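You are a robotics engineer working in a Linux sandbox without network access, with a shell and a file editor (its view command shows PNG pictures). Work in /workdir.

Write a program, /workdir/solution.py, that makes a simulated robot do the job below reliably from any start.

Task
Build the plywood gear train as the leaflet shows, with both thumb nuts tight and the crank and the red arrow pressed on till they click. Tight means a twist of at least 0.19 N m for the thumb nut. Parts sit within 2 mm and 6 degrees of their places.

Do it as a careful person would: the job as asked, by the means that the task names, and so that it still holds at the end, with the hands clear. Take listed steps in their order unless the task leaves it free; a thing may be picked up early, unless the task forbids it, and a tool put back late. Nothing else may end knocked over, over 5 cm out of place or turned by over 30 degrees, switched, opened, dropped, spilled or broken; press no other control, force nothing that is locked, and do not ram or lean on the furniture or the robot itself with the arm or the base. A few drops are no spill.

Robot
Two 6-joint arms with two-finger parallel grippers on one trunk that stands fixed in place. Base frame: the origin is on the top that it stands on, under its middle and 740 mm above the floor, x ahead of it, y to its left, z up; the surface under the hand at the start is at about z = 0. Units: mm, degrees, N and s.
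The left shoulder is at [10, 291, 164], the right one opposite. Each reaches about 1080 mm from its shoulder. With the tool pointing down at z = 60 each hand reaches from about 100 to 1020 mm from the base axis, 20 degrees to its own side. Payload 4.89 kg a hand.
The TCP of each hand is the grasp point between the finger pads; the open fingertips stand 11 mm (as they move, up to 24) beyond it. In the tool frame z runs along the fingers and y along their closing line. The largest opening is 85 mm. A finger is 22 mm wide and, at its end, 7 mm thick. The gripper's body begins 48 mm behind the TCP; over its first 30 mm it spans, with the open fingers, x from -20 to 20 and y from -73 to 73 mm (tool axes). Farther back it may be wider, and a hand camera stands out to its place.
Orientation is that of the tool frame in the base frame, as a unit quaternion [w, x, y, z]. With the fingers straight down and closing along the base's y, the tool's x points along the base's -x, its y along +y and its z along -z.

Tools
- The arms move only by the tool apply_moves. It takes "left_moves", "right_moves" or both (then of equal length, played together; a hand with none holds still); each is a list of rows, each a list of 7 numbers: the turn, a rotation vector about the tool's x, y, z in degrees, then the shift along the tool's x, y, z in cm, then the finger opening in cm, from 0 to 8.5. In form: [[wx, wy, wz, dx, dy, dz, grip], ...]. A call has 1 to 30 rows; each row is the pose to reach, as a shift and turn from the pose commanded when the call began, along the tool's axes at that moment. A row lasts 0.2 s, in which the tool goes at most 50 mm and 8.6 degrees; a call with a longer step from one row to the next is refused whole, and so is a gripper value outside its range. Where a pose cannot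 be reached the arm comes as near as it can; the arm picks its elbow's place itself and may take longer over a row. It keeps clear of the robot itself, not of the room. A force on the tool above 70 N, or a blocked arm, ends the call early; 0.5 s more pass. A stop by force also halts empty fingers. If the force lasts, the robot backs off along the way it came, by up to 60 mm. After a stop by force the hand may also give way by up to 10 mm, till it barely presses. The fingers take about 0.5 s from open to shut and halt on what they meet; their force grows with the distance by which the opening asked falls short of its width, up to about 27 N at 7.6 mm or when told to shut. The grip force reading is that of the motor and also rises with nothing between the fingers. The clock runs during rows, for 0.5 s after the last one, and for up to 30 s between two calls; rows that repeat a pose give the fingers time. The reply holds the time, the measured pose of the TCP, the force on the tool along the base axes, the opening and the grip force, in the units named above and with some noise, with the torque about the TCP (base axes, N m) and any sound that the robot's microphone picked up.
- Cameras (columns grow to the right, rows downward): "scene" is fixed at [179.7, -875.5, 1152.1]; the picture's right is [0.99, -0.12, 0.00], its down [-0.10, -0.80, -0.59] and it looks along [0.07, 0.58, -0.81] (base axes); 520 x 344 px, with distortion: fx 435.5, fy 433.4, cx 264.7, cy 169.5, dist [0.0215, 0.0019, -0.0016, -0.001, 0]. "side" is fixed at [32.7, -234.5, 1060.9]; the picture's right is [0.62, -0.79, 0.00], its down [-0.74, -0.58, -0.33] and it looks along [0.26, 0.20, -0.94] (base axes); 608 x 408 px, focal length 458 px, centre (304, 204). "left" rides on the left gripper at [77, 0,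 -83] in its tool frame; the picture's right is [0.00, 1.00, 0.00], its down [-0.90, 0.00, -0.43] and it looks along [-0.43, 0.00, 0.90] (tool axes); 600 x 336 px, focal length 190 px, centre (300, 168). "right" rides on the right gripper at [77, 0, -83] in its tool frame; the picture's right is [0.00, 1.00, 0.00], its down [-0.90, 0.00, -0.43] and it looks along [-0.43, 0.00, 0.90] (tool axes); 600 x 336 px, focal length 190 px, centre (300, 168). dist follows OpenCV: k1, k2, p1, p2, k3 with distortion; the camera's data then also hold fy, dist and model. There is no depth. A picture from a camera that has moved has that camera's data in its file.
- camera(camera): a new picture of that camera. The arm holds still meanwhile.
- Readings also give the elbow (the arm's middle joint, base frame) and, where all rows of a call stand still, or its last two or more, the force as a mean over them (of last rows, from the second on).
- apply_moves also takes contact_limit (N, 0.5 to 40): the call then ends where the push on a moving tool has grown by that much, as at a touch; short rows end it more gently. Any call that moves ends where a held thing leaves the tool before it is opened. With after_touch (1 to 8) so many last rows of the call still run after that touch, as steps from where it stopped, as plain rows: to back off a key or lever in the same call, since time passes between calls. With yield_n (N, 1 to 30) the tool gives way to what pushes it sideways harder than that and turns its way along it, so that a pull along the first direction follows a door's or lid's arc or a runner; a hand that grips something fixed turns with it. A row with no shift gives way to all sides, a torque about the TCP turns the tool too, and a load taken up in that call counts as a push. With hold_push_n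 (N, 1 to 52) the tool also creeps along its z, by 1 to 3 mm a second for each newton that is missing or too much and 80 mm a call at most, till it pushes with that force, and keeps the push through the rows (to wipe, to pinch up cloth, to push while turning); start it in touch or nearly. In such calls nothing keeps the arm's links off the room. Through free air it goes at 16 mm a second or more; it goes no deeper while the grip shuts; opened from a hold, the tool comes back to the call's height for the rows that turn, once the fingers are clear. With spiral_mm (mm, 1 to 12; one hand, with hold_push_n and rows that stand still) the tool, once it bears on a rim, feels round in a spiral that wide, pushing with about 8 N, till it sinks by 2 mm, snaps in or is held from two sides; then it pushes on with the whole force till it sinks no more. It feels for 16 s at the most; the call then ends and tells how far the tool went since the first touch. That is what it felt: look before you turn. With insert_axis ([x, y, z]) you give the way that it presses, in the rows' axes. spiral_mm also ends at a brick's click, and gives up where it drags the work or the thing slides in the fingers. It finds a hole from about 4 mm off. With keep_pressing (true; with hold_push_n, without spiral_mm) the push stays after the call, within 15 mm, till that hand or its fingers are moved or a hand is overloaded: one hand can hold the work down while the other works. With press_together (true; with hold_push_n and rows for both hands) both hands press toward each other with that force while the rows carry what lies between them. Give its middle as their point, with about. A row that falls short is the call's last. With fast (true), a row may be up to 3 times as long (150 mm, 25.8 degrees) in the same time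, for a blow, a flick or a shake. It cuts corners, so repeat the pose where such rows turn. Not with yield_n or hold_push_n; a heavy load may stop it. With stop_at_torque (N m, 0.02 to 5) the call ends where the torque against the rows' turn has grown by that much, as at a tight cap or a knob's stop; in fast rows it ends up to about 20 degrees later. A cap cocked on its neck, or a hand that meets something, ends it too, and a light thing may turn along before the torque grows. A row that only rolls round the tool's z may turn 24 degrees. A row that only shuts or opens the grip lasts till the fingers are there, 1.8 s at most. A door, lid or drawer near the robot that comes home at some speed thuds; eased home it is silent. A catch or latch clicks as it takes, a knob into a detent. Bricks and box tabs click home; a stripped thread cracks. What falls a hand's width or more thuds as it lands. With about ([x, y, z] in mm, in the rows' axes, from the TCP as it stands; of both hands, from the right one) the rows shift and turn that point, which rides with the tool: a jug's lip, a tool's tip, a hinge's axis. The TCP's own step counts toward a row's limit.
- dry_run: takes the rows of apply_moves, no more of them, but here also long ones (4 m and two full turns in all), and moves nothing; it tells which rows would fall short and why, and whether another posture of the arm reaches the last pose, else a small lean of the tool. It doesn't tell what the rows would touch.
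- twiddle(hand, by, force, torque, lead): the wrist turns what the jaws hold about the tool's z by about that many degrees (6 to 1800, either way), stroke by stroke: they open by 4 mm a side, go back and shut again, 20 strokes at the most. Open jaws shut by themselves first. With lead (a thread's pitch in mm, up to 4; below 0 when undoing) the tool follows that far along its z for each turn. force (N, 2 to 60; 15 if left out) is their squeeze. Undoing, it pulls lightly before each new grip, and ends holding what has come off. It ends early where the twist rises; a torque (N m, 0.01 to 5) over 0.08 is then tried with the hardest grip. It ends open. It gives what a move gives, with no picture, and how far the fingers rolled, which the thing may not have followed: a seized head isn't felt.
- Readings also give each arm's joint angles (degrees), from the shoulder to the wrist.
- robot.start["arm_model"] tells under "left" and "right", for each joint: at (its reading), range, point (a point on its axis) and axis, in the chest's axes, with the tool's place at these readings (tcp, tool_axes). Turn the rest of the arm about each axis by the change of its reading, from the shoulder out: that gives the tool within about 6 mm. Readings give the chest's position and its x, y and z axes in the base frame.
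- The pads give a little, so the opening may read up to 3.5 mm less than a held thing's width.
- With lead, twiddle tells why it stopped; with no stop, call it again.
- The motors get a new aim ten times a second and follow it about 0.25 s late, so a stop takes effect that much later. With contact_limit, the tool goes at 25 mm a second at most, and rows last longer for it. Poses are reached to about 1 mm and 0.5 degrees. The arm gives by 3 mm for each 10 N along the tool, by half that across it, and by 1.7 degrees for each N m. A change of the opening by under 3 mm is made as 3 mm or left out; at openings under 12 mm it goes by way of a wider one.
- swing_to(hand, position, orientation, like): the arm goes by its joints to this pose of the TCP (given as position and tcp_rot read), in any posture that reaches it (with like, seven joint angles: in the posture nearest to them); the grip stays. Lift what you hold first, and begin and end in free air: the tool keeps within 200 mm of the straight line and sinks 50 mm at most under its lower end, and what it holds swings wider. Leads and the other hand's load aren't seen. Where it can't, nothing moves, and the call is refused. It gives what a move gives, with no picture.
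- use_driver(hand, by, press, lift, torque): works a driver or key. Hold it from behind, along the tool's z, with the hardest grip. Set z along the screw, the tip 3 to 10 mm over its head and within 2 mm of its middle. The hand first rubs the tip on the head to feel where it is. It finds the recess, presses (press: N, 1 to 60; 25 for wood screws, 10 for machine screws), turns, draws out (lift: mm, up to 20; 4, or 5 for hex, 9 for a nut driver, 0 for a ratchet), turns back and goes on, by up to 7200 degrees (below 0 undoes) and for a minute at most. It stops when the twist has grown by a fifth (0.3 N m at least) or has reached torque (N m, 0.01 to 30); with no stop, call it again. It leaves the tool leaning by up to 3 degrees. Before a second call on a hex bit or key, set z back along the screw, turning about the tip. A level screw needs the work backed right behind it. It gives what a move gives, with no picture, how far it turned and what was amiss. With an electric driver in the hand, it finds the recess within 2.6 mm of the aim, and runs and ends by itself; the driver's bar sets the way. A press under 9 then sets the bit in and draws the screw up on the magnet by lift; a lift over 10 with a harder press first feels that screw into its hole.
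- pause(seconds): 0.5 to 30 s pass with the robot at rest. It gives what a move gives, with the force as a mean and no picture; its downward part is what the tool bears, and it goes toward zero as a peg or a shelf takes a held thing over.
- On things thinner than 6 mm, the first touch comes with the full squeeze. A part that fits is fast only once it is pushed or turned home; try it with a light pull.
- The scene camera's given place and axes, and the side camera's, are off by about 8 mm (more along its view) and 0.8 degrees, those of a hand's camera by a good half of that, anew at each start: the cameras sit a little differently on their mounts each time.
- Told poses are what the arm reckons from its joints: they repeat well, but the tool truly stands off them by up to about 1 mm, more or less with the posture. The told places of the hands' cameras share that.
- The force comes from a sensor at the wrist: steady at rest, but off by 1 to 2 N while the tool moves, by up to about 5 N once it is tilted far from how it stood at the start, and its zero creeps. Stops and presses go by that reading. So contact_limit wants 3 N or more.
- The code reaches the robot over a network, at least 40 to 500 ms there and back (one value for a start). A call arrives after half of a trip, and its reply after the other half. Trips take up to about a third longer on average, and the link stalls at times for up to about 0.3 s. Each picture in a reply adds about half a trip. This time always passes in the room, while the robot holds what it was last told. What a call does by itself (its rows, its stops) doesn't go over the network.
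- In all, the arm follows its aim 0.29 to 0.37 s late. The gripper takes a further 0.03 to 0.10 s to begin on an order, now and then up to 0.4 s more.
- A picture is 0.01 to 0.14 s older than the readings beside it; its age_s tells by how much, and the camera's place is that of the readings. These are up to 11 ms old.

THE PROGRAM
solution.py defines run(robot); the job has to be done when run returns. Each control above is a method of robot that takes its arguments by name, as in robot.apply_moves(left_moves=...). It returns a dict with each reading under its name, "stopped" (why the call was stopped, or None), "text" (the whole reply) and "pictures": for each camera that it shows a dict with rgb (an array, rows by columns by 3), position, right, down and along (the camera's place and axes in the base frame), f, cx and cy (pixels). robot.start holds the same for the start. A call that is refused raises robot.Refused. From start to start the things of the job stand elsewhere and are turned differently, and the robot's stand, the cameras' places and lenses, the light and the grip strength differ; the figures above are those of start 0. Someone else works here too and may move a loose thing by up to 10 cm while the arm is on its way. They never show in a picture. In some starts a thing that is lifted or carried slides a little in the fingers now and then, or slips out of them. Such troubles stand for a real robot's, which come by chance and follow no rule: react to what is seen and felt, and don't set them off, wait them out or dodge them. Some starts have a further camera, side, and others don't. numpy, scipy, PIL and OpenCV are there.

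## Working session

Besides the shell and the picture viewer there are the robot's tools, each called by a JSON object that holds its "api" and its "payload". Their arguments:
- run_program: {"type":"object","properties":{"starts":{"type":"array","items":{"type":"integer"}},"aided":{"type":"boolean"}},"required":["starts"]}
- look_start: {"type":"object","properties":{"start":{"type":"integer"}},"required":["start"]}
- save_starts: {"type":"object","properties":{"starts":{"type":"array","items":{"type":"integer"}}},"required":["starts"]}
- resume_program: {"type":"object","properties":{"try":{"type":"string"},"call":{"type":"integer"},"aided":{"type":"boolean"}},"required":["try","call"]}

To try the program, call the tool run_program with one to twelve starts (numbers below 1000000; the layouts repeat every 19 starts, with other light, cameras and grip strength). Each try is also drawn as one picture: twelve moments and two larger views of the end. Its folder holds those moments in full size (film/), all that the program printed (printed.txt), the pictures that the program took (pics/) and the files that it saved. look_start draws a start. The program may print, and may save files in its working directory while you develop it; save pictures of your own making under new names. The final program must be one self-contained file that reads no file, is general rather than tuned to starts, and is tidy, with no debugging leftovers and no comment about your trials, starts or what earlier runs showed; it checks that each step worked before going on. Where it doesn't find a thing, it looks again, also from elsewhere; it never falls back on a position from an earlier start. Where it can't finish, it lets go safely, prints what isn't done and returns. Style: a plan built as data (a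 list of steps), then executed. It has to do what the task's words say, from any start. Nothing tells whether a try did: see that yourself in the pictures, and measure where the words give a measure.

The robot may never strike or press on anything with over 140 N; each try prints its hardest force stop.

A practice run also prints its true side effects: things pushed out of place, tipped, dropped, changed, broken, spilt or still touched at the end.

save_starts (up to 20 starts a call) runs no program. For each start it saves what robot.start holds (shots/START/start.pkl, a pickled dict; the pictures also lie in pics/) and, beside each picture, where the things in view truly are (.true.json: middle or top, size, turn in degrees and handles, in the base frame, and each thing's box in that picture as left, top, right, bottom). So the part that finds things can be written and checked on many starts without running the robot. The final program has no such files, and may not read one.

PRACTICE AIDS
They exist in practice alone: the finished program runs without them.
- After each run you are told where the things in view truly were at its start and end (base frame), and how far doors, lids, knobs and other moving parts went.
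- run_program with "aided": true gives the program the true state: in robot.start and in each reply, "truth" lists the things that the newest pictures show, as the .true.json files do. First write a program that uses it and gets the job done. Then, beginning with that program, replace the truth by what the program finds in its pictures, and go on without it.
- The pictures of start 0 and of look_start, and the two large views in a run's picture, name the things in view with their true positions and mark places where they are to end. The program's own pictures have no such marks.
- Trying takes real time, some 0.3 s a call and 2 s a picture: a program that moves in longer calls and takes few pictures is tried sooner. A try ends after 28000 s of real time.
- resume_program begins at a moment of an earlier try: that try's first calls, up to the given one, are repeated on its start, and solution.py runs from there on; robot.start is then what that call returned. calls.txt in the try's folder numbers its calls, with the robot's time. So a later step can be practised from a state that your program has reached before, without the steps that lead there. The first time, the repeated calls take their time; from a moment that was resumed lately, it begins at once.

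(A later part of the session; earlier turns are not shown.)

{"api": "run_program", "payload": {"starts": [10,0], "aided": true}}

```text
start 10: the program ran to its end; ended at 281 s after 174 calls; force stops 0; side effects: none; picture: runs/004_start10/film.png
truly, at the start (base frame, mm): gear train base middle [295.0, 71.0, 37.0], turned 33.0 degrees; drive pinion middle [334.0, 235.0, 50.0], turned 69.0 degrees; double gear middle [355.0, 390.0, 24.0], turned -108.0 degrees; double gear middle [168.0, 274.0, 8.0], turned -83.0 degrees; output gear middle [415.0, 252.0, 41.0], turned -64.0 degrees; short spacer middle [196.0, 411.0, 5.0], turned 129.0 degrees; tall spacer middle [311.0, 325.0, 25.0], turned -127.0 degrees; pillar sleeve middle [337.0, -389.0, 34.0], turned 17.0 degrees; pillar sleeve middle [288.0, -227.0, 34.0], turned -83.0 degrees; bridge plate middle [392.0, -270.0, 28.0], turned -89.0 degrees; thumb nut middle [198.0, -139.0, 6.0], turned 92.0 degrees; thumb nut middle [370.0, -86.0, 6.0], turned 36.0 degrees; crank middle [300.0, -307.0, 27.0], turned -59.0 degrees; arrow middle [277.0, -181.0, 22.0], turned 106.0 degrees; gear train leaflet middle [585.0, 99.0, 133.0], turned -85.0 degrees; bridge parts board middle [330.0, -271.0, 13.0], turned -89.0 degrees
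truly, at the end (base frame, mm): gear train base middle [295.0, 71.0, 37.0], turned 33.0 degrees; drive pinion middle [334.0, 234.0, 50.0], turned 69.0 degrees; double gear middle [355.0, 390.0, 24.0], turned -108.0 degrees; double gear middle [168.0, 274.0, 8.0], turned -83.0 degrees; output gear middle [415.0, 252.0, 41.0], turned -64.0 degrees; tall spacer middle [311.0, 325.0, 25.0], turned -127.0 degrees; pillar sleeve middle [337.0, -389.0, 34.0], turned 17.0 degrees; pillar sleeve middle [288.0, -227.0, 34.0], turned -83.0 degrees; bridge plate middle [392.0, -270.0, 28.0], turned -89.0 degrees; thumb nut middle [198.0, -139.0, 6.0], turned 92.0 degrees; thumb nut middle [370.0, -86.0, 6.0], turned 36.0 degrees; crank middle [300.0, -307.0, 27.0], turned -59.0 degrees; arrow middle [277.0, -181.0, 22.0], turned 106.0 degrees; gear parts board middle [341.0, 338.0, 8.0], turned -91.0 degrees; bridge parts board middle [330.0, -271.0, 13.0], turned -89.0 degrees
.44 -0.27 -0.36] F [0.3, -0.3, -0.4] w 85.2 st None clk 249.5 rt 0.8 [] [22.5, -15.3, 0.0, 135.7, 116.3, 98.9, -62.7]
go right [ 264.4 -256.6  130. ] n 8 err [ 0.4  0.4 -0.5] [ 0.18  0.12 -0.32] F [-0.1, -0.2, 0.2] w 85.2 st None clk 251.9 rt 1.4 [] [-17.7, -25.8, 0.0, 141.5, 86.7, 69.7, -148.5]
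go right [ 264.4 -256.6   60. ] n 2 err [ 0.4  0.3 -0.8] [ 0.04  0.07 -0.27] F [-0.7, -0.5, 0.1] w 85.2 st None clk 253.5 rt 1.1 [] [-17.6, -16.4, 0.0, 149.0, 103.6, 69.7, -148.4]
shot 43 crank rt 0.7
go right [ 264.4 -256.6  130. ] n 2 err [-0.3 -0.2 -1.3] [ 0.14  0.27 -0.3 ] F [-0.1, -0.4, -0.7] w 85.2 st None clk 254.9 rt 0.9 [] [-17.7, -26.1, 0.0, 141.7, 86.8, 69.8, -148.4]
go right [ 316.1 -189.5  130. ] n 18 err [ 0.1 -0.  -0.6] [-0.35 -0.08 -0.18] F [-0.3, -0.2, -0.1] w 85.2 st None clk 259.4 rt 3.0 [] [19.0, -16.5, 0.0, 137.2, 121.0, 89.8, 31.0]
go right [ 316.1 -189.5   50.7] n 2 err [-0.1  0.2 -0. ] [-0.04 -0.34 -0.19] F [0.2, -0.3, 0.4] w 85.2 st None clk 260.9 rt 1.1 [] [19.3, -5.6, 0.0, 144.3, 139.0, 90.2, 31.3]
shot 44 arrow rt 0.5
go right [ 316.1 -189.5  130. ] n 2 err [-0.2 -0.5 -0.6] [-0.15 -0.33 -0.3 ] F [0.0, -0.1, -0.5] w 85.2 st None clk 262.3 rt 0.8 [] [19.2, -16.6, 0.0, 137.3, 121.1, 90.1, 31.2]
go right [248.2 -91.  130. ] n 16 err [-0.2 -0.4 -0.2] [ 0.29 -0.11 -0.34] F [0.9, -0.4, 0.1] w 85.2 st None clk 266.3 rt 2.2 [] [45.5, -6.2, 0.0, 128.8, 118.2, 98.9, -62.3]
go right [248.2 -91.   50.3] n 2 err [ 0.  -0.5 -0.3] [ 0.38 -0.17 -0.26] F [0.6, 0.0, 0.3] w 85.2 st None clk 267.9 rt 1.0 [] [45.4, 3.1, 0.0, 135.1, 134.0, 98.9, -62.3]
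shot 45 arrow rt 0.7
go right [248.2 -91.  130. ] n 2 err [-0.1 -0.6 -1. ] [ 0.47 -0.24 -0.25] F [0.4, -0.2, 0.1] w 85.2 st None clk 269.3 rt 0.9 [] [45.4, -6.2, 0.0, 128.9, 118.5, 98.8, -62.3]
go right [ 224.8 -148.1  130. ] n 8 err [-0.2 -0.1 -0.3] [ 0.31  0.37 -0.36] F [-0.2, -0.3, -0.1] w 85.2 st None clk 271.7 rt 1.6 [] [12.1, -15.1, 0.0, 136.0, 94.9, 66.3, -141.5]
go right [ 224.8 -148.1   55. ] n 2 err [ 0.  -0.5 -0.2] [ 0.2   0.4  -0.33] F [-0.5, -0.8, -0.1] w 85.2 st None clk 273.3 rt 1.0 [] [12.1, -5.2, 0.0, 142.7, 111.4, 66.4, -141.5]
shot 46 arrow rt 0.5
go right [ 224.8 -148.1  200. ] n 19 err [-0.5 -0.3 -0.2] [-0.11 -0.23 -0.34] F [0.3, -0.4, -0.3] w 85.2 st None clk 278.1 rt 3.0 [] [33.9, -26.8, 0.0, 131.9, 105.3, 90.0, 33.6]
go right [ 330. -520.  330.] n 10 err [-0.3 -0.4 -0.1] [-0.34 -0.11 -0.23] F [0.5, 0.3, 0.2] w 85.2 st None clk 280.9 rt 1.7 [] [-48.4, -33.4, 0.0, 115.6, 82.1, 89.7, -48.6]

start 0: the program ran to its end; ended at 234 s after 139 calls; force stops 0; side effects: none; picture: runs/004_start0/film.png
truly, at the start (base frame, mm): gear train base middle [287.0, -39.0, 37.0], turned 170.0 degrees; drive pinion middle [475.0, 195.0, 34.0], turned 13.0 degrees; double gear middle [359.0, 255.0, 24.0], turned -25.0 degrees; double gear middle [391.0, 140.0, 24.0], turned 80.0 degrees; output gear middle [177.0, 340.0, 25.0], turned -135.0 degrees; short spacer middle [320.0, 415.0, 5.0], turned 49.0 degrees; tall spacer middle [295.0, 263.0, 25.0], turned -92.0 degrees; pillar sleeve middle [192.0, -252.0, 18.0], turned -161.0 degrees; pillar sleeve middle [319.0, -353.0, 34.0], turned 39.0 degrees; bridge plate middle [409.0, -360.0, 28.0], turned -83.0 degrees; thumb nut middle [204.0, -346.0, 6.0], turned -174.0 degrees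; thumb nut middle [240.0, -482.0, 6.0], turned 131.0 degrees; crank middle [325.0, -403.0, 27.0], turned 46.0 degrees; arrow middle [248.0, -205.0, 6.0], turned 107.0 degrees; gear train leaflet middle [576.0, -71.0, 133.0], turned -88.0 degrees; bridge parts board middle [347.0, -367.0, 13.0], turned -83.0 degrees
truly, at the end (base frame, mm): gear train base middle [287.0, -39.0, 37.0], turned 170.0 degrees; drive pinion middle [475.0, 195.0, 34.0], turned 13.0 degrees; double gear middle [359.0, 255.0, 24.0], turned -25.0 degrees; double gear middle [391.0, 140.0, 24.0], turned 80.0 degrees; output gear middle [177.0, 340.0, 25.0], turned -135.0 degrees; short spacer middle [320.0, 415.0, 5.0], turned 49.0 degrees; tall spacer middle [295.0, 263.0, 25.0], turned -92.0 degrees; pillar sleeve middle [192.0, -252.0, 18.0], turned -161.0 degrees; pillar sleeve middle [319.0, -353.0, 34.0], turned 39.0 degrees; bridge plate middle [409.0, -360.0, 28.0], turned -83.0 degrees; thumb nut middle [204.0, -346.0, 6.0], turned -174.0 degrees; thumb nut middle [240.0, -482.0, 6.0], turned 131.0 degrees; crank middle [325.0, -403.0, 27.0], turned 46.0 degrees; arrow middle [248.0, -205.0, 6.0], turned 107.0 degrees; bridge parts board middle [347.0, -367.0, 13.0], turned -83.0 degrees; gear parts board middle [340.0, 239.0, 8.0], turned -92.0 degrees
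0.3  0.2] [-0.   -0.01  0.09] F [-0.1, -1.0, -0.8] w 85.2 st None clk 201.5 rt 0.8 [] [0.9, -15.1, 0.0, 135.4, 115.7, 98.9, -62.3]
go right [ 310.4 -343.   130. ] n 8 err [-0.1  0.2  0.3] [ 0.41 -0.1  -0.  ] F [0.6, 0.7, 1.5] w 85.2 st None clk 204.0 rt 1.4 [] [-39.5, -26.1, 0.0, 141.6, 86.3, 69.5, -148.5]
go right [ 310.4 -343.    60. ] n 2 err [-0.6  0.1  0.3] [0.08 0.02 0.1 ] F [0.6, 0.2, 1.6] w 85.2 st None clk 205.6 rt 0.9 [] [-39.3, -16.7, 0.0, 149.0, 103.2, 69.7, -148.1]
shot 34 crank rt 0.5
go right [ 310.4 -343.   130. ] n 2 err [-1.1  0.3 -0.3] [0.09 0.19 0.19] F [0.2, 0.4, 0.5] w 85.2 st None clk 207.1 rt 0.9 [] [-39.3, -26.1, 0.0, 141.7, 86.5, 69.8, -148.1]
go right [ 287.3 -212.8  130. ] n 15 err [0.2 0.4 0.3] [-0.26 -0.32 -0.03] F [-0.5, -0.3, -0.1] w 85.2 st None clk 210.9 rt 2.5 [] [16.5, -23.9, 0.0, 141.4, 117.8, 90.0, 27.7]
go right [ 287.3 -212.8   34.7] n 3 err [-0.9  0.1  0.6] [-0.11  0.01 -0.03] F [-0.1, -0.1, 0.4] w 85.2 st None clk 212.8 rt 1.1 [] [16.4, -9.4, 0.0, 150.7, 141.4, 89.9, 27.5]
shot 35 arrow rt 0.7
go right [ 287.3 -212.8  130. ] n 3 err [-1.   0.4  0.4] [-0.24 -0.09 -0.03] F [-0.6, -0.4, -0.2] w 85.2 st None clk 214.5 rt 1.1 [] [16.5, -24.0, 0.0, 141.4, 117.6, 89.9, 27.6]
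go right [ 217.5 -115.5  130. ] n 16 err [ 0.  -0.4  0.4] [-0.01  0.03 -0.12] F [0.0, 0.3, -0.4] w 85.2 st None clk 218.6 rt 2.7 [] [46.2, -11.8, 0.0, 133.1, 116.6, 98.9, -62.3]
go right [ 217.5 -115.5   34.3] n 3 err [-0.6  0.3  0.2] [ 0.   -0.13  0.04] F [-0.2, -0.2, -0.1] w 85.2 st None clk 220.4 rt 1.1 [] [46.3, 0.8, 0.0, 141.0, 137.2, 98.8, -62.1]
shot 36 arrow rt 0.5
go right [ 217.5 -115.5  130. ] n 3 err [ 0.   0.1 -0.2] [ 0.07 -0.04  0.05] F [-0.3, 0.2, -1.0] w 85.2 st None clk 222.1 rt 1.0 [] [46.2, -11.8, 0.0, 133.1, 116.8, 98.8, -62.2]
go right [ 195.2 -173.1  130. ] n 8 err [-0.1  0.6 -0.2] [ 0.39 -0.04 -0.01] F [0.0, 0.4, 0.7] w 85.2 st None clk 224.6 rt 1.6 [] [8.7, -21.9, 0.0, 139.8, 89.8, 68.1, -145.6]
go right [ 195.2 -173.1   39. ] n 3 err [-0.4  0.2  0.1] [ 0.42 -0.03  0.1 ] F [-0.4, 0.4, 1.1] w 85.2 st None clk 226.4 rt 1.4 [] [8.6, -8.8, 0.0, 148.6, 111.8, 68.2, -145.6]
shot 37 arrow rt 0.6
go right [ 195.2 -173.1  200. ] n 19 err [-0.1  0.5  0. ] [ 0.11 -0.11  0.11] F [-0.4, 0.4, -0.6] w 85.2 st None clk 231.4 rt 3.1 [] [33.1, -33.9, 0.0, 134.9, 101.0, 90.1, 33.1]
go right [ 330. -520.  330.] n 9 err [-0.4 -0.1 -0.5] [0. 0. 0.] F [-0.6, -0.2, -0.4] w 85.2 st None clk 234.2 rt 1.7 [] [-48.2, -33.5, 0.0, 115.7, 82.2, 89.9, -48.2]
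```

```bash
cd /workdir; cat > dev/crops.py <<'E'
import pickle,cv2,numpy as np,sys
def load(r): return pickle.load(open(f'/workdir/runs/{r}/shots.pkl','rb'))
def tile(ims,n):
    h,w=ims[0].shape[:2]
    while len(ims)%n: ims.append(np.zeros_like(ims[0]))
    return np.vstack([np.hstack(ims[i:i+n]) for i in range(0,len(ims),n)])
if __name__=='__main__':
    S=load('004_start10')
    print([(i,s['tag']) for i,s in enumerate(S)])
    print([(i,s['tag']) for i,s in enumerate(load('004_start0'))])
    for s in S[:3]+S[-2:]:
        p,R=s['tcp']; print(R.T@(s['position']-p),R.T@s['right'],R.T@s['along'],s['f'])
    cv2.imwrite('v/a.png',tile([cv2.resize(S[i]['rgb'][...,::-1],None,fx=1.5,fy=1.5,interpolation=cv2.INTER_CUBIC) for i in (0,3,5,8)],2))
E
python3 dev/crops.py
```

```text
[(0, 'gear train base'), (1, 'gear train base'), (2, 'gear train base'), (3, 'gear train base'), (4, 'gear train base'), (5, 'gear train base'), (6, 'gear train base'), (7, 'gear train base'), (8, 'gear train base'), (9, 'drive pinion'), (10, 'drive pinion'), (11, 'drive pinion'), (12, 'double gear'), (13, 'double gear'), (14, 'double gear'), (15, 'output gear'), (16, 'output gear'), (17, 'output gear'), (18, 'tall spacer'), (19, 'tall spacer'), (20, 'tall spacer'), (21, 'gear train base'), (22, 'gear train base'), (23, 'gear train base'), (24, 'gear train base'), (25, 'gear train base'), (26, 'pillar sleeve'), (27, 'pillar sleeve'), (28, 'pillar sleeve'), (29, 'pillar sleeve'), (30, 'pillar sleeve'), (31, 'pillar sleeve'), (32, 'bridge plate'), (33, 'bridge plate'), (34, 'bridge plate'), (35, 'thumb nut'), (36, 'thumb nut'), (37, 'thumb nut'), (38, 'thumb nut'), (39, 'thumb nut'), (40, 'thumb nut'), (41, 'crank'), (42, 'crank'), (43, 'crank'), (44, 'arrow'), (45, 'arrow'), (46, 'arrow')]
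[(0, 'gear train base'), (1, 'gear train base'), (2, 'gear train base'), (3, 'gear train base'), (4, 'gear train base'), (5, 'gear train base'), (6, 'gear train base'), (7, 'gear train base'), (8, 'gear train base'), (9, 'double gear'), (10, 'double gear'), (11, 'double gear'), (12, 'double gear'), (13, 'double gear'), (14, 'double gear'), (15, 'short spacer'), (16, 'short spacer'), (17, 'short spacer'), (18, 'tall spacer'), (19, 'tall spacer'), (20, 'tall spacer'), (21, 'gear train base'), (22, 'gear train base'), (23, 'gear train base'), (24, 'gear train base'), (25, 'gear train base'), (26, 'pillar sleeve'), (27, 'pillar sleeve'), (28, 'pillar sleeve'), (29, 'bridge plate'), (30, 'bridge plate'), (31, 'bridge plate'), (32, 'crank'), (33, 'crank'), (34, 'crank'), (35, 'arrow'), (36, 'arrow'), (37, 'arrow')]
[ 77.10944764   0.34831866 -83.31069414] [6.65734561e-05 9.99959035e-01 4.29090602e-04] [-4.30169696e-01 -3.59810542e-04  9.02778302e-01] 189.7
[ 76.3623059    0.34683615 -83.61463952] [-4.63451805e-04  1.00004688e+00  5.33186094e-04] [-4.30142710e-01 -7.50541145e-04  9.02810332e-01] 189.7
[ 76.47649532   0.27329158 -83.58804326] [-4.54583655e-04  1.00007021e+00  5.87354422e-04] [-4.30661496e-01 -7.43491805e-04  9.02559529e-01] 189.7
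[ 75.78948525   0.10324638 -82.47219692] [-9.75068004e-04  9.99983578e-01 -4.71858656e-04] [-4.29197817e-01  2.26031469e-05  9.03193846e-01] 189.7
[ 76.72064012  -0.79140635 -81.58214912] [ 5.50039137e-04  1.00000008e+00 -3.16086982e-04] [-4.30057645e-01  4.77460931e-04  9.02828807e-01] 189.7
```

View /workdir/v/a.png

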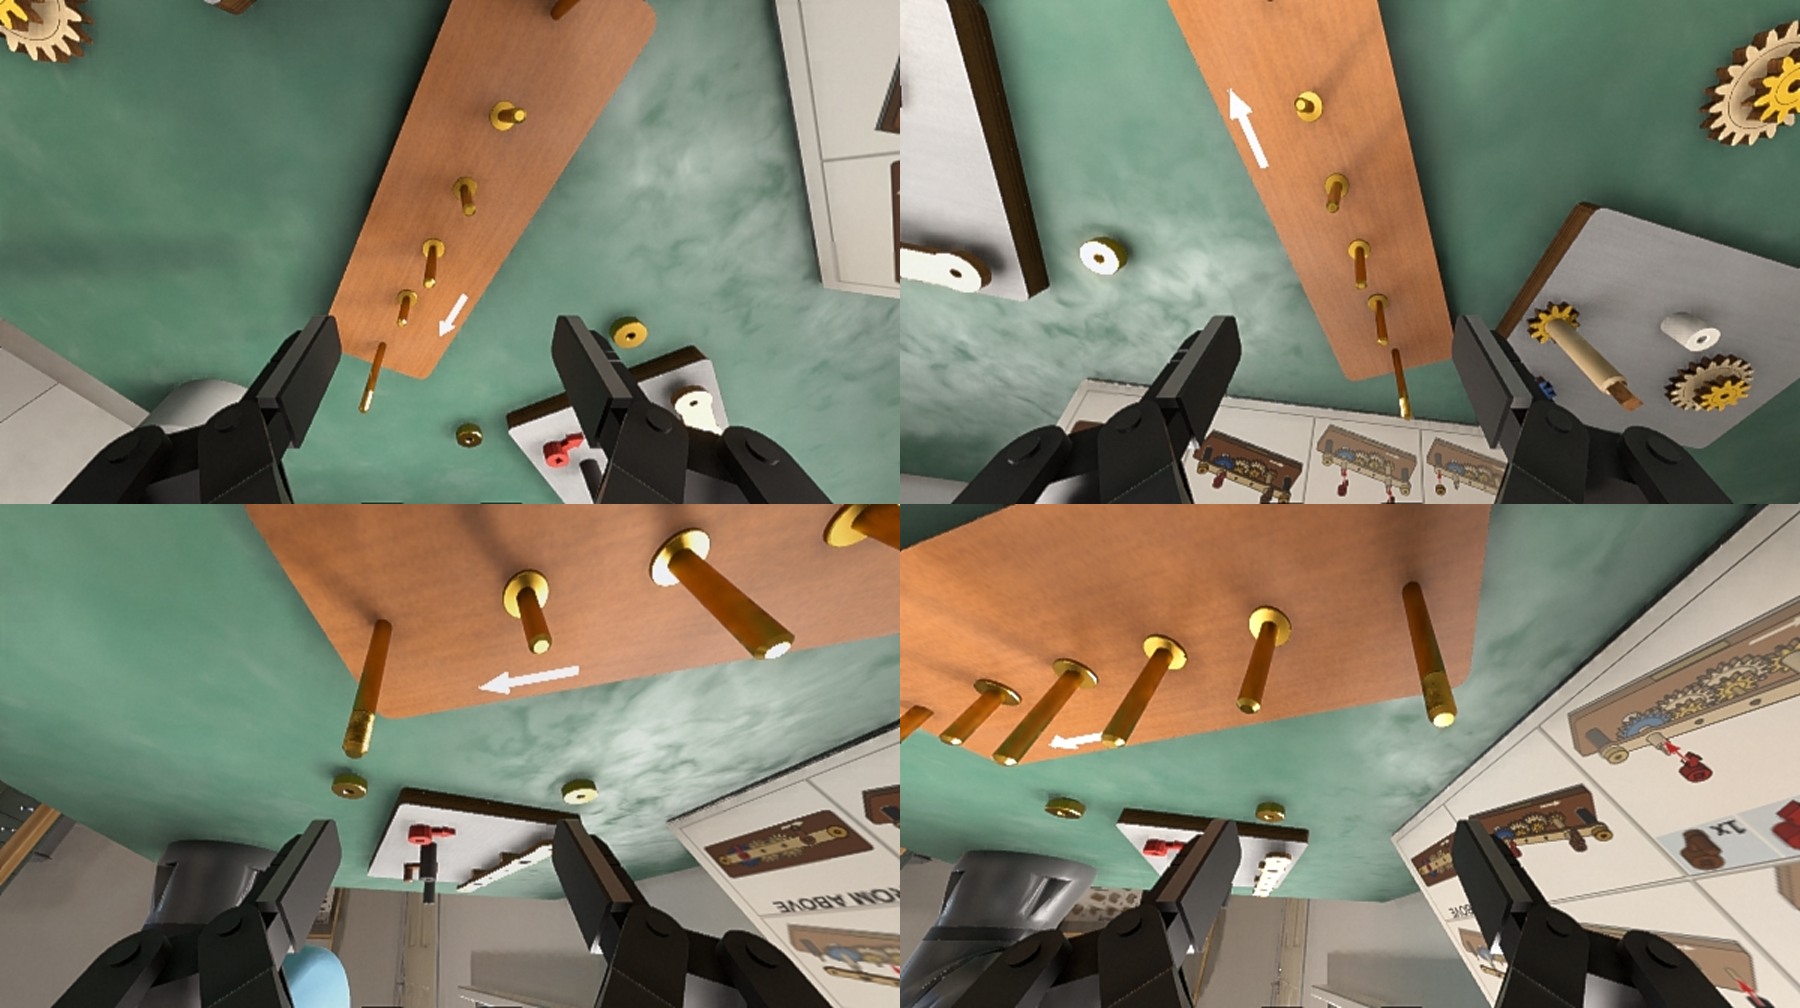

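```bash
cd /workdir; cat > dev/c2.py <<'E'
import sys; sys.path.insert(0,'dev')
from crops import *
def crop(s,k,half=60,out=400):
    cy={0:110,1:190,2:150}[k]
    ray={0:(-0.33,0,0.944),1:(0.1,0,.995),2:(-.1,0,.995)}[k]
    r=np.array(ray); cy=int(168+189.7*(r@[-.9026,0,-.43])/(r@[-.43,0,.9026]))
    im=s['rgb'][max(0,cy-half):max(0,cy-half)+2*half,300-half:300+half,::-1][::-1,::-1]
    return cv2.resize(im,(out,out),interpolation=cv2.INTER_CUBIC)
A=load('004_start10'); B=load('004_start0')
ims=[crop(A[i+k],k,h,450) for i,h in((9,70),(12,80),(15,80)) for k in range(3)]
cv2.imwrite('v/a.png',tile(ims,3))
ims=[crop(S[i+k],k,h,300) for S,i,h in((A,18,40),(B,15,40),(A,26,50),(A,35,45),(A,38,45),(A,41,70),(A,44,70),(B,35,70)) for k in range(3)]
cv2.imwrite('v/b.png',tile(ims,6))
E
python3 dev/c2.py
```

```text
(no output)
```

View /workdir/v/a.png

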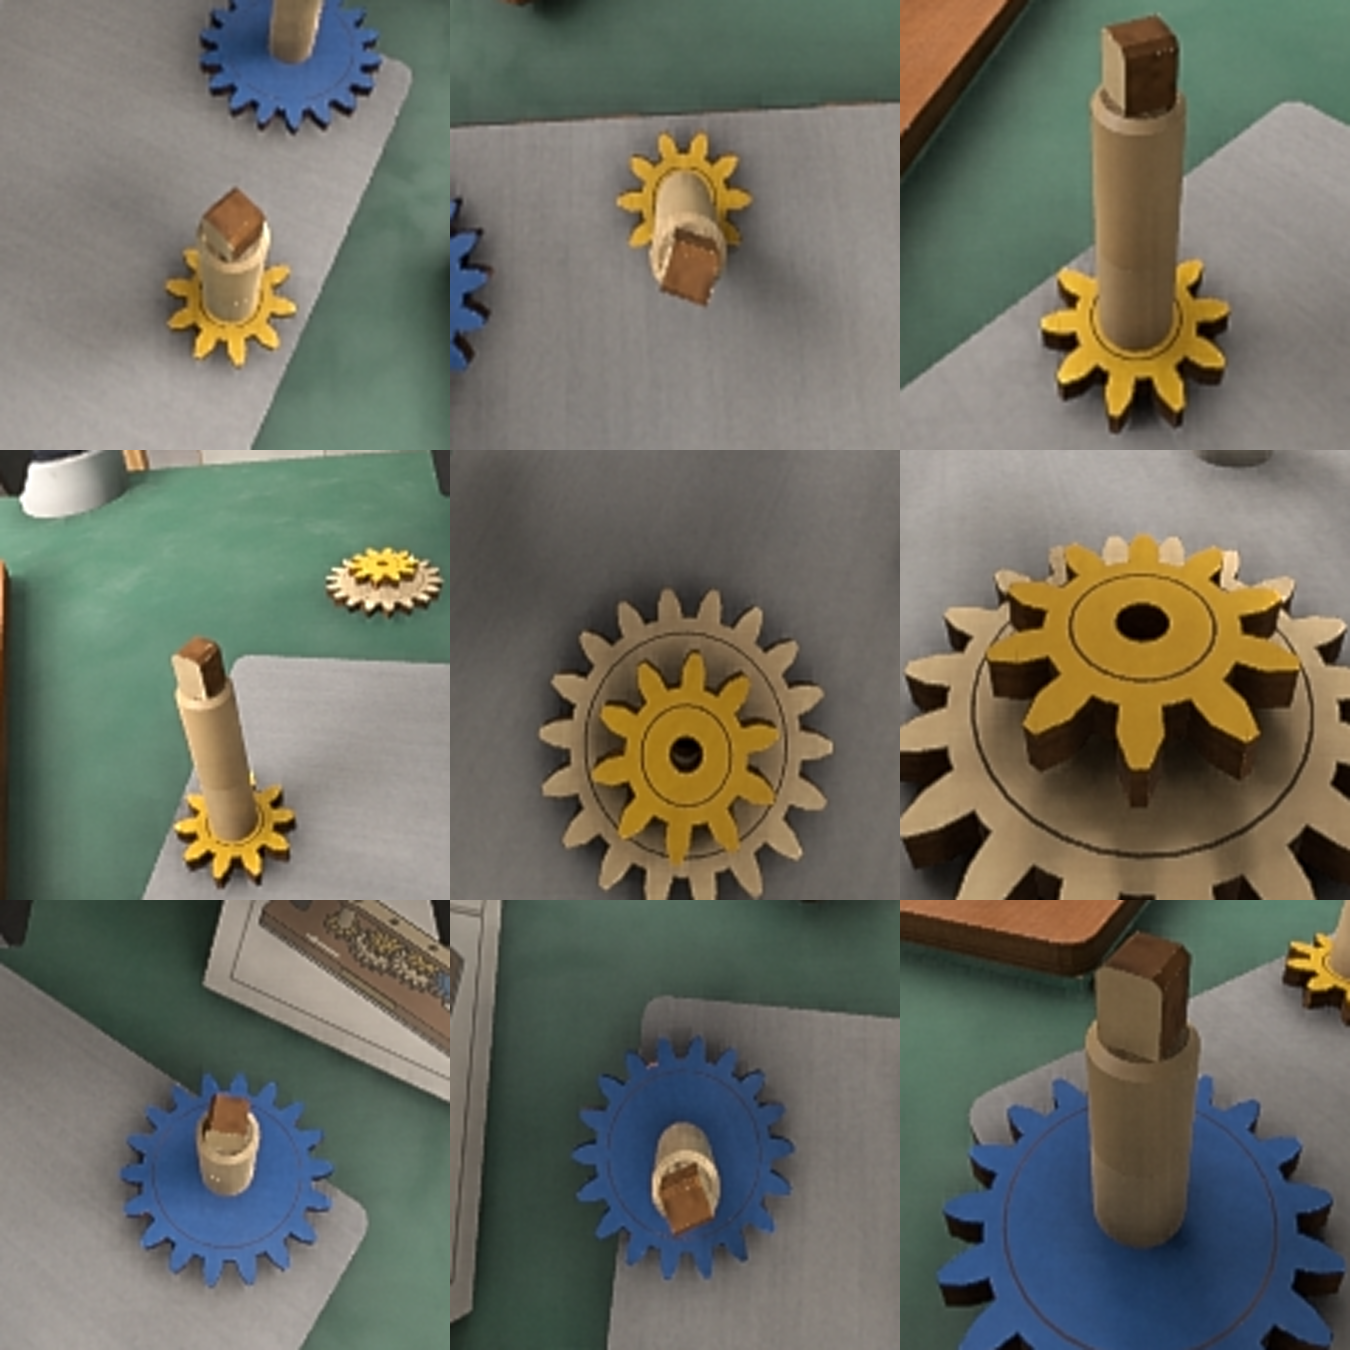

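View /workdir/v/b.png

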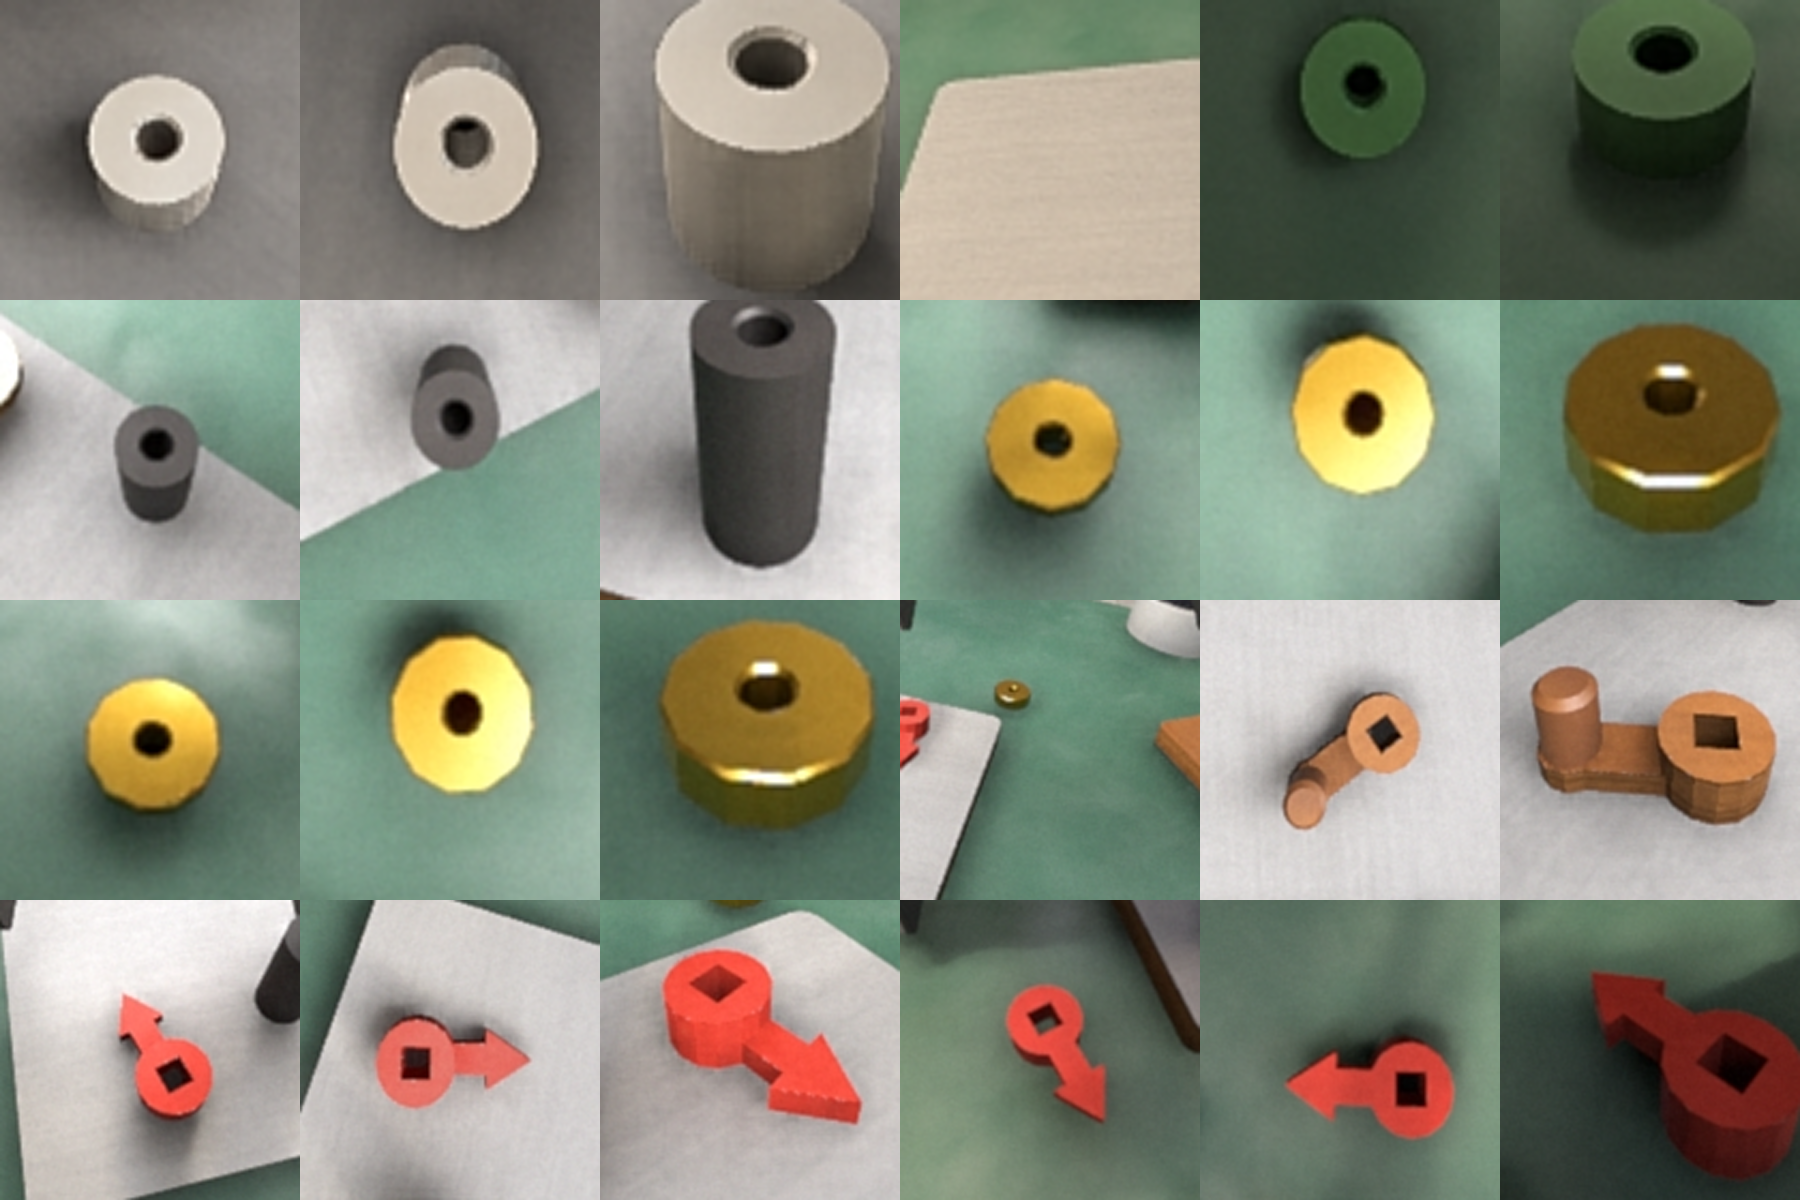

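```bash
cd /workdir; grep -n -B1 -A3 -E "short|stopped" runs/004_start10/printed.txt | cut -c1-260 | head -30; grep -B3 "shot 12 " runs/004_start10/printed.txt | cut -c1-200; cat > dev/r1.py <<'E'
import sys; sys.path.insert(0,'dev')
from crops import *
def rect(p,o,yaw,u0,u1,v0,v1,k):
    a=np.radians(yaw); ex=np.array([np.cos(a),np.sin(a),0]); ey=np.array([-np.sin(a),np.cos(a),0])
    U,V=np.meshgrid(np.arange(u0,u1,1/k),np.arange(v1,v0,-1/k))
    P=np.array(o)+U[...,None]*ex+V[...,None]*ey-p['position']
    z=P@p['along']; x=P@p['right']/z*p['f']+p['cx']-.5; y=P@p['down']/z*p['f']+p['cy']-.5
    im=cv2.remap(p['rgb'][...,::-1].copy(),x.astype('f4'),y.astype('f4'),cv2.INTER_CUBIC)
    for u in range(int(np.ceil(u0/10))*10,int(u1),10): cv2.line(im,(int((u-u0)*k),0),(int((u-u0)*k),12 if u%50 else 24),(255,0,255),1)
    for v in range(int(np.ceil(v0/10))*10,int(v1),10): cv2.line(im,(0,int((v1-v)*k)),(12 if v%50 else 24,int((v1-v)*k)),(255,0,255),1)
    return im
if __name__=='__main__':
    A=load('004_start10')
    ims=[rect(A[i],[295,71,18],33,-150,150,-55,55,5) for i in (1,21)]+[rect(A[i],[392,-270,31],-89,-150,150,-25,25,5) for i in (32,33,34)]
    cv2.imwrite('v/a.png',np.vstack(ims))
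E
python3 dev/r1.py
```

```text
52-left_elbow: [7.1, 410.0, 586.1]
53:left hand out of reach, approached as far as the arm can: row 5 (row 5: joint 6 at its end (1 is at the shoulder); short by 9.0 mm and 7.0 degrees)
54-right_position: [330.1, -520.0, 330.7]
55-right_tcp_rot: [0.0, 0.0, 1.0, 0.001]
56-right_force: [0.5, 0.5, 0.3]
--
74-left_elbow: [7.1, 410.0, 586.1]
75:left hand out of reach, approached as far as the arm can: row 1 (row 1: joint 6 at its end (1 is at the shoulder); short by 11.0 mm and 7.0 degrees)
76-right_position: [330.1, -520.0, 330.7]
77-right_tcp_rot: [0.0, 0.0, 1.0, 0.001]
78-right_force: [0.6, 0.5, 0.1]
--
210-right_elbow: [91.9, -400.9, 586.9]
211:right hand out of reach, approached as far as the arm can: row 6 (row 6: joint 6 at its end (1 is at the shoulder); short by 8.0 mm and 4.0 degrees)
212-right joints allow a turn about the tool's z of: [350.0, 0.0]
213-chest position: [-0.1, -0.0, 164.1]
214-chest axes: [[1.0, 0.0, 0.0], [0.0, 1.0, 0.0], [0.0, 0.0, 1.0]]
--
232-right_elbow: [92.8, -401.1, 587.1]
233:right hand out of reach, approached as far as the arm can: row 1 (row 1: joint 6 at its end (1 is at the shoulder); short by 12.0 mm and 7.0 degrees)
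234-right joints allow a turn about the tool's z of: [350.0, 0.0]
235-chest position: [-0.1, -0.0, 164.1]
236-chest axes: [[1.0, 0.0, 0.0], [0.0, 1.0, 0.0], [0.0, 0.0, 1.0]]
left joints allow a turn about the tool's z of: [0.0, -350.0]
chest position: [-0.1, -0.0, 164.1]
chest axes: [[1.0, 0.0, 0.0], [0.0, 1.0, 0.0], [0.0, 0.0, 1.0]]
shot 12 double gear rt 0.5
```

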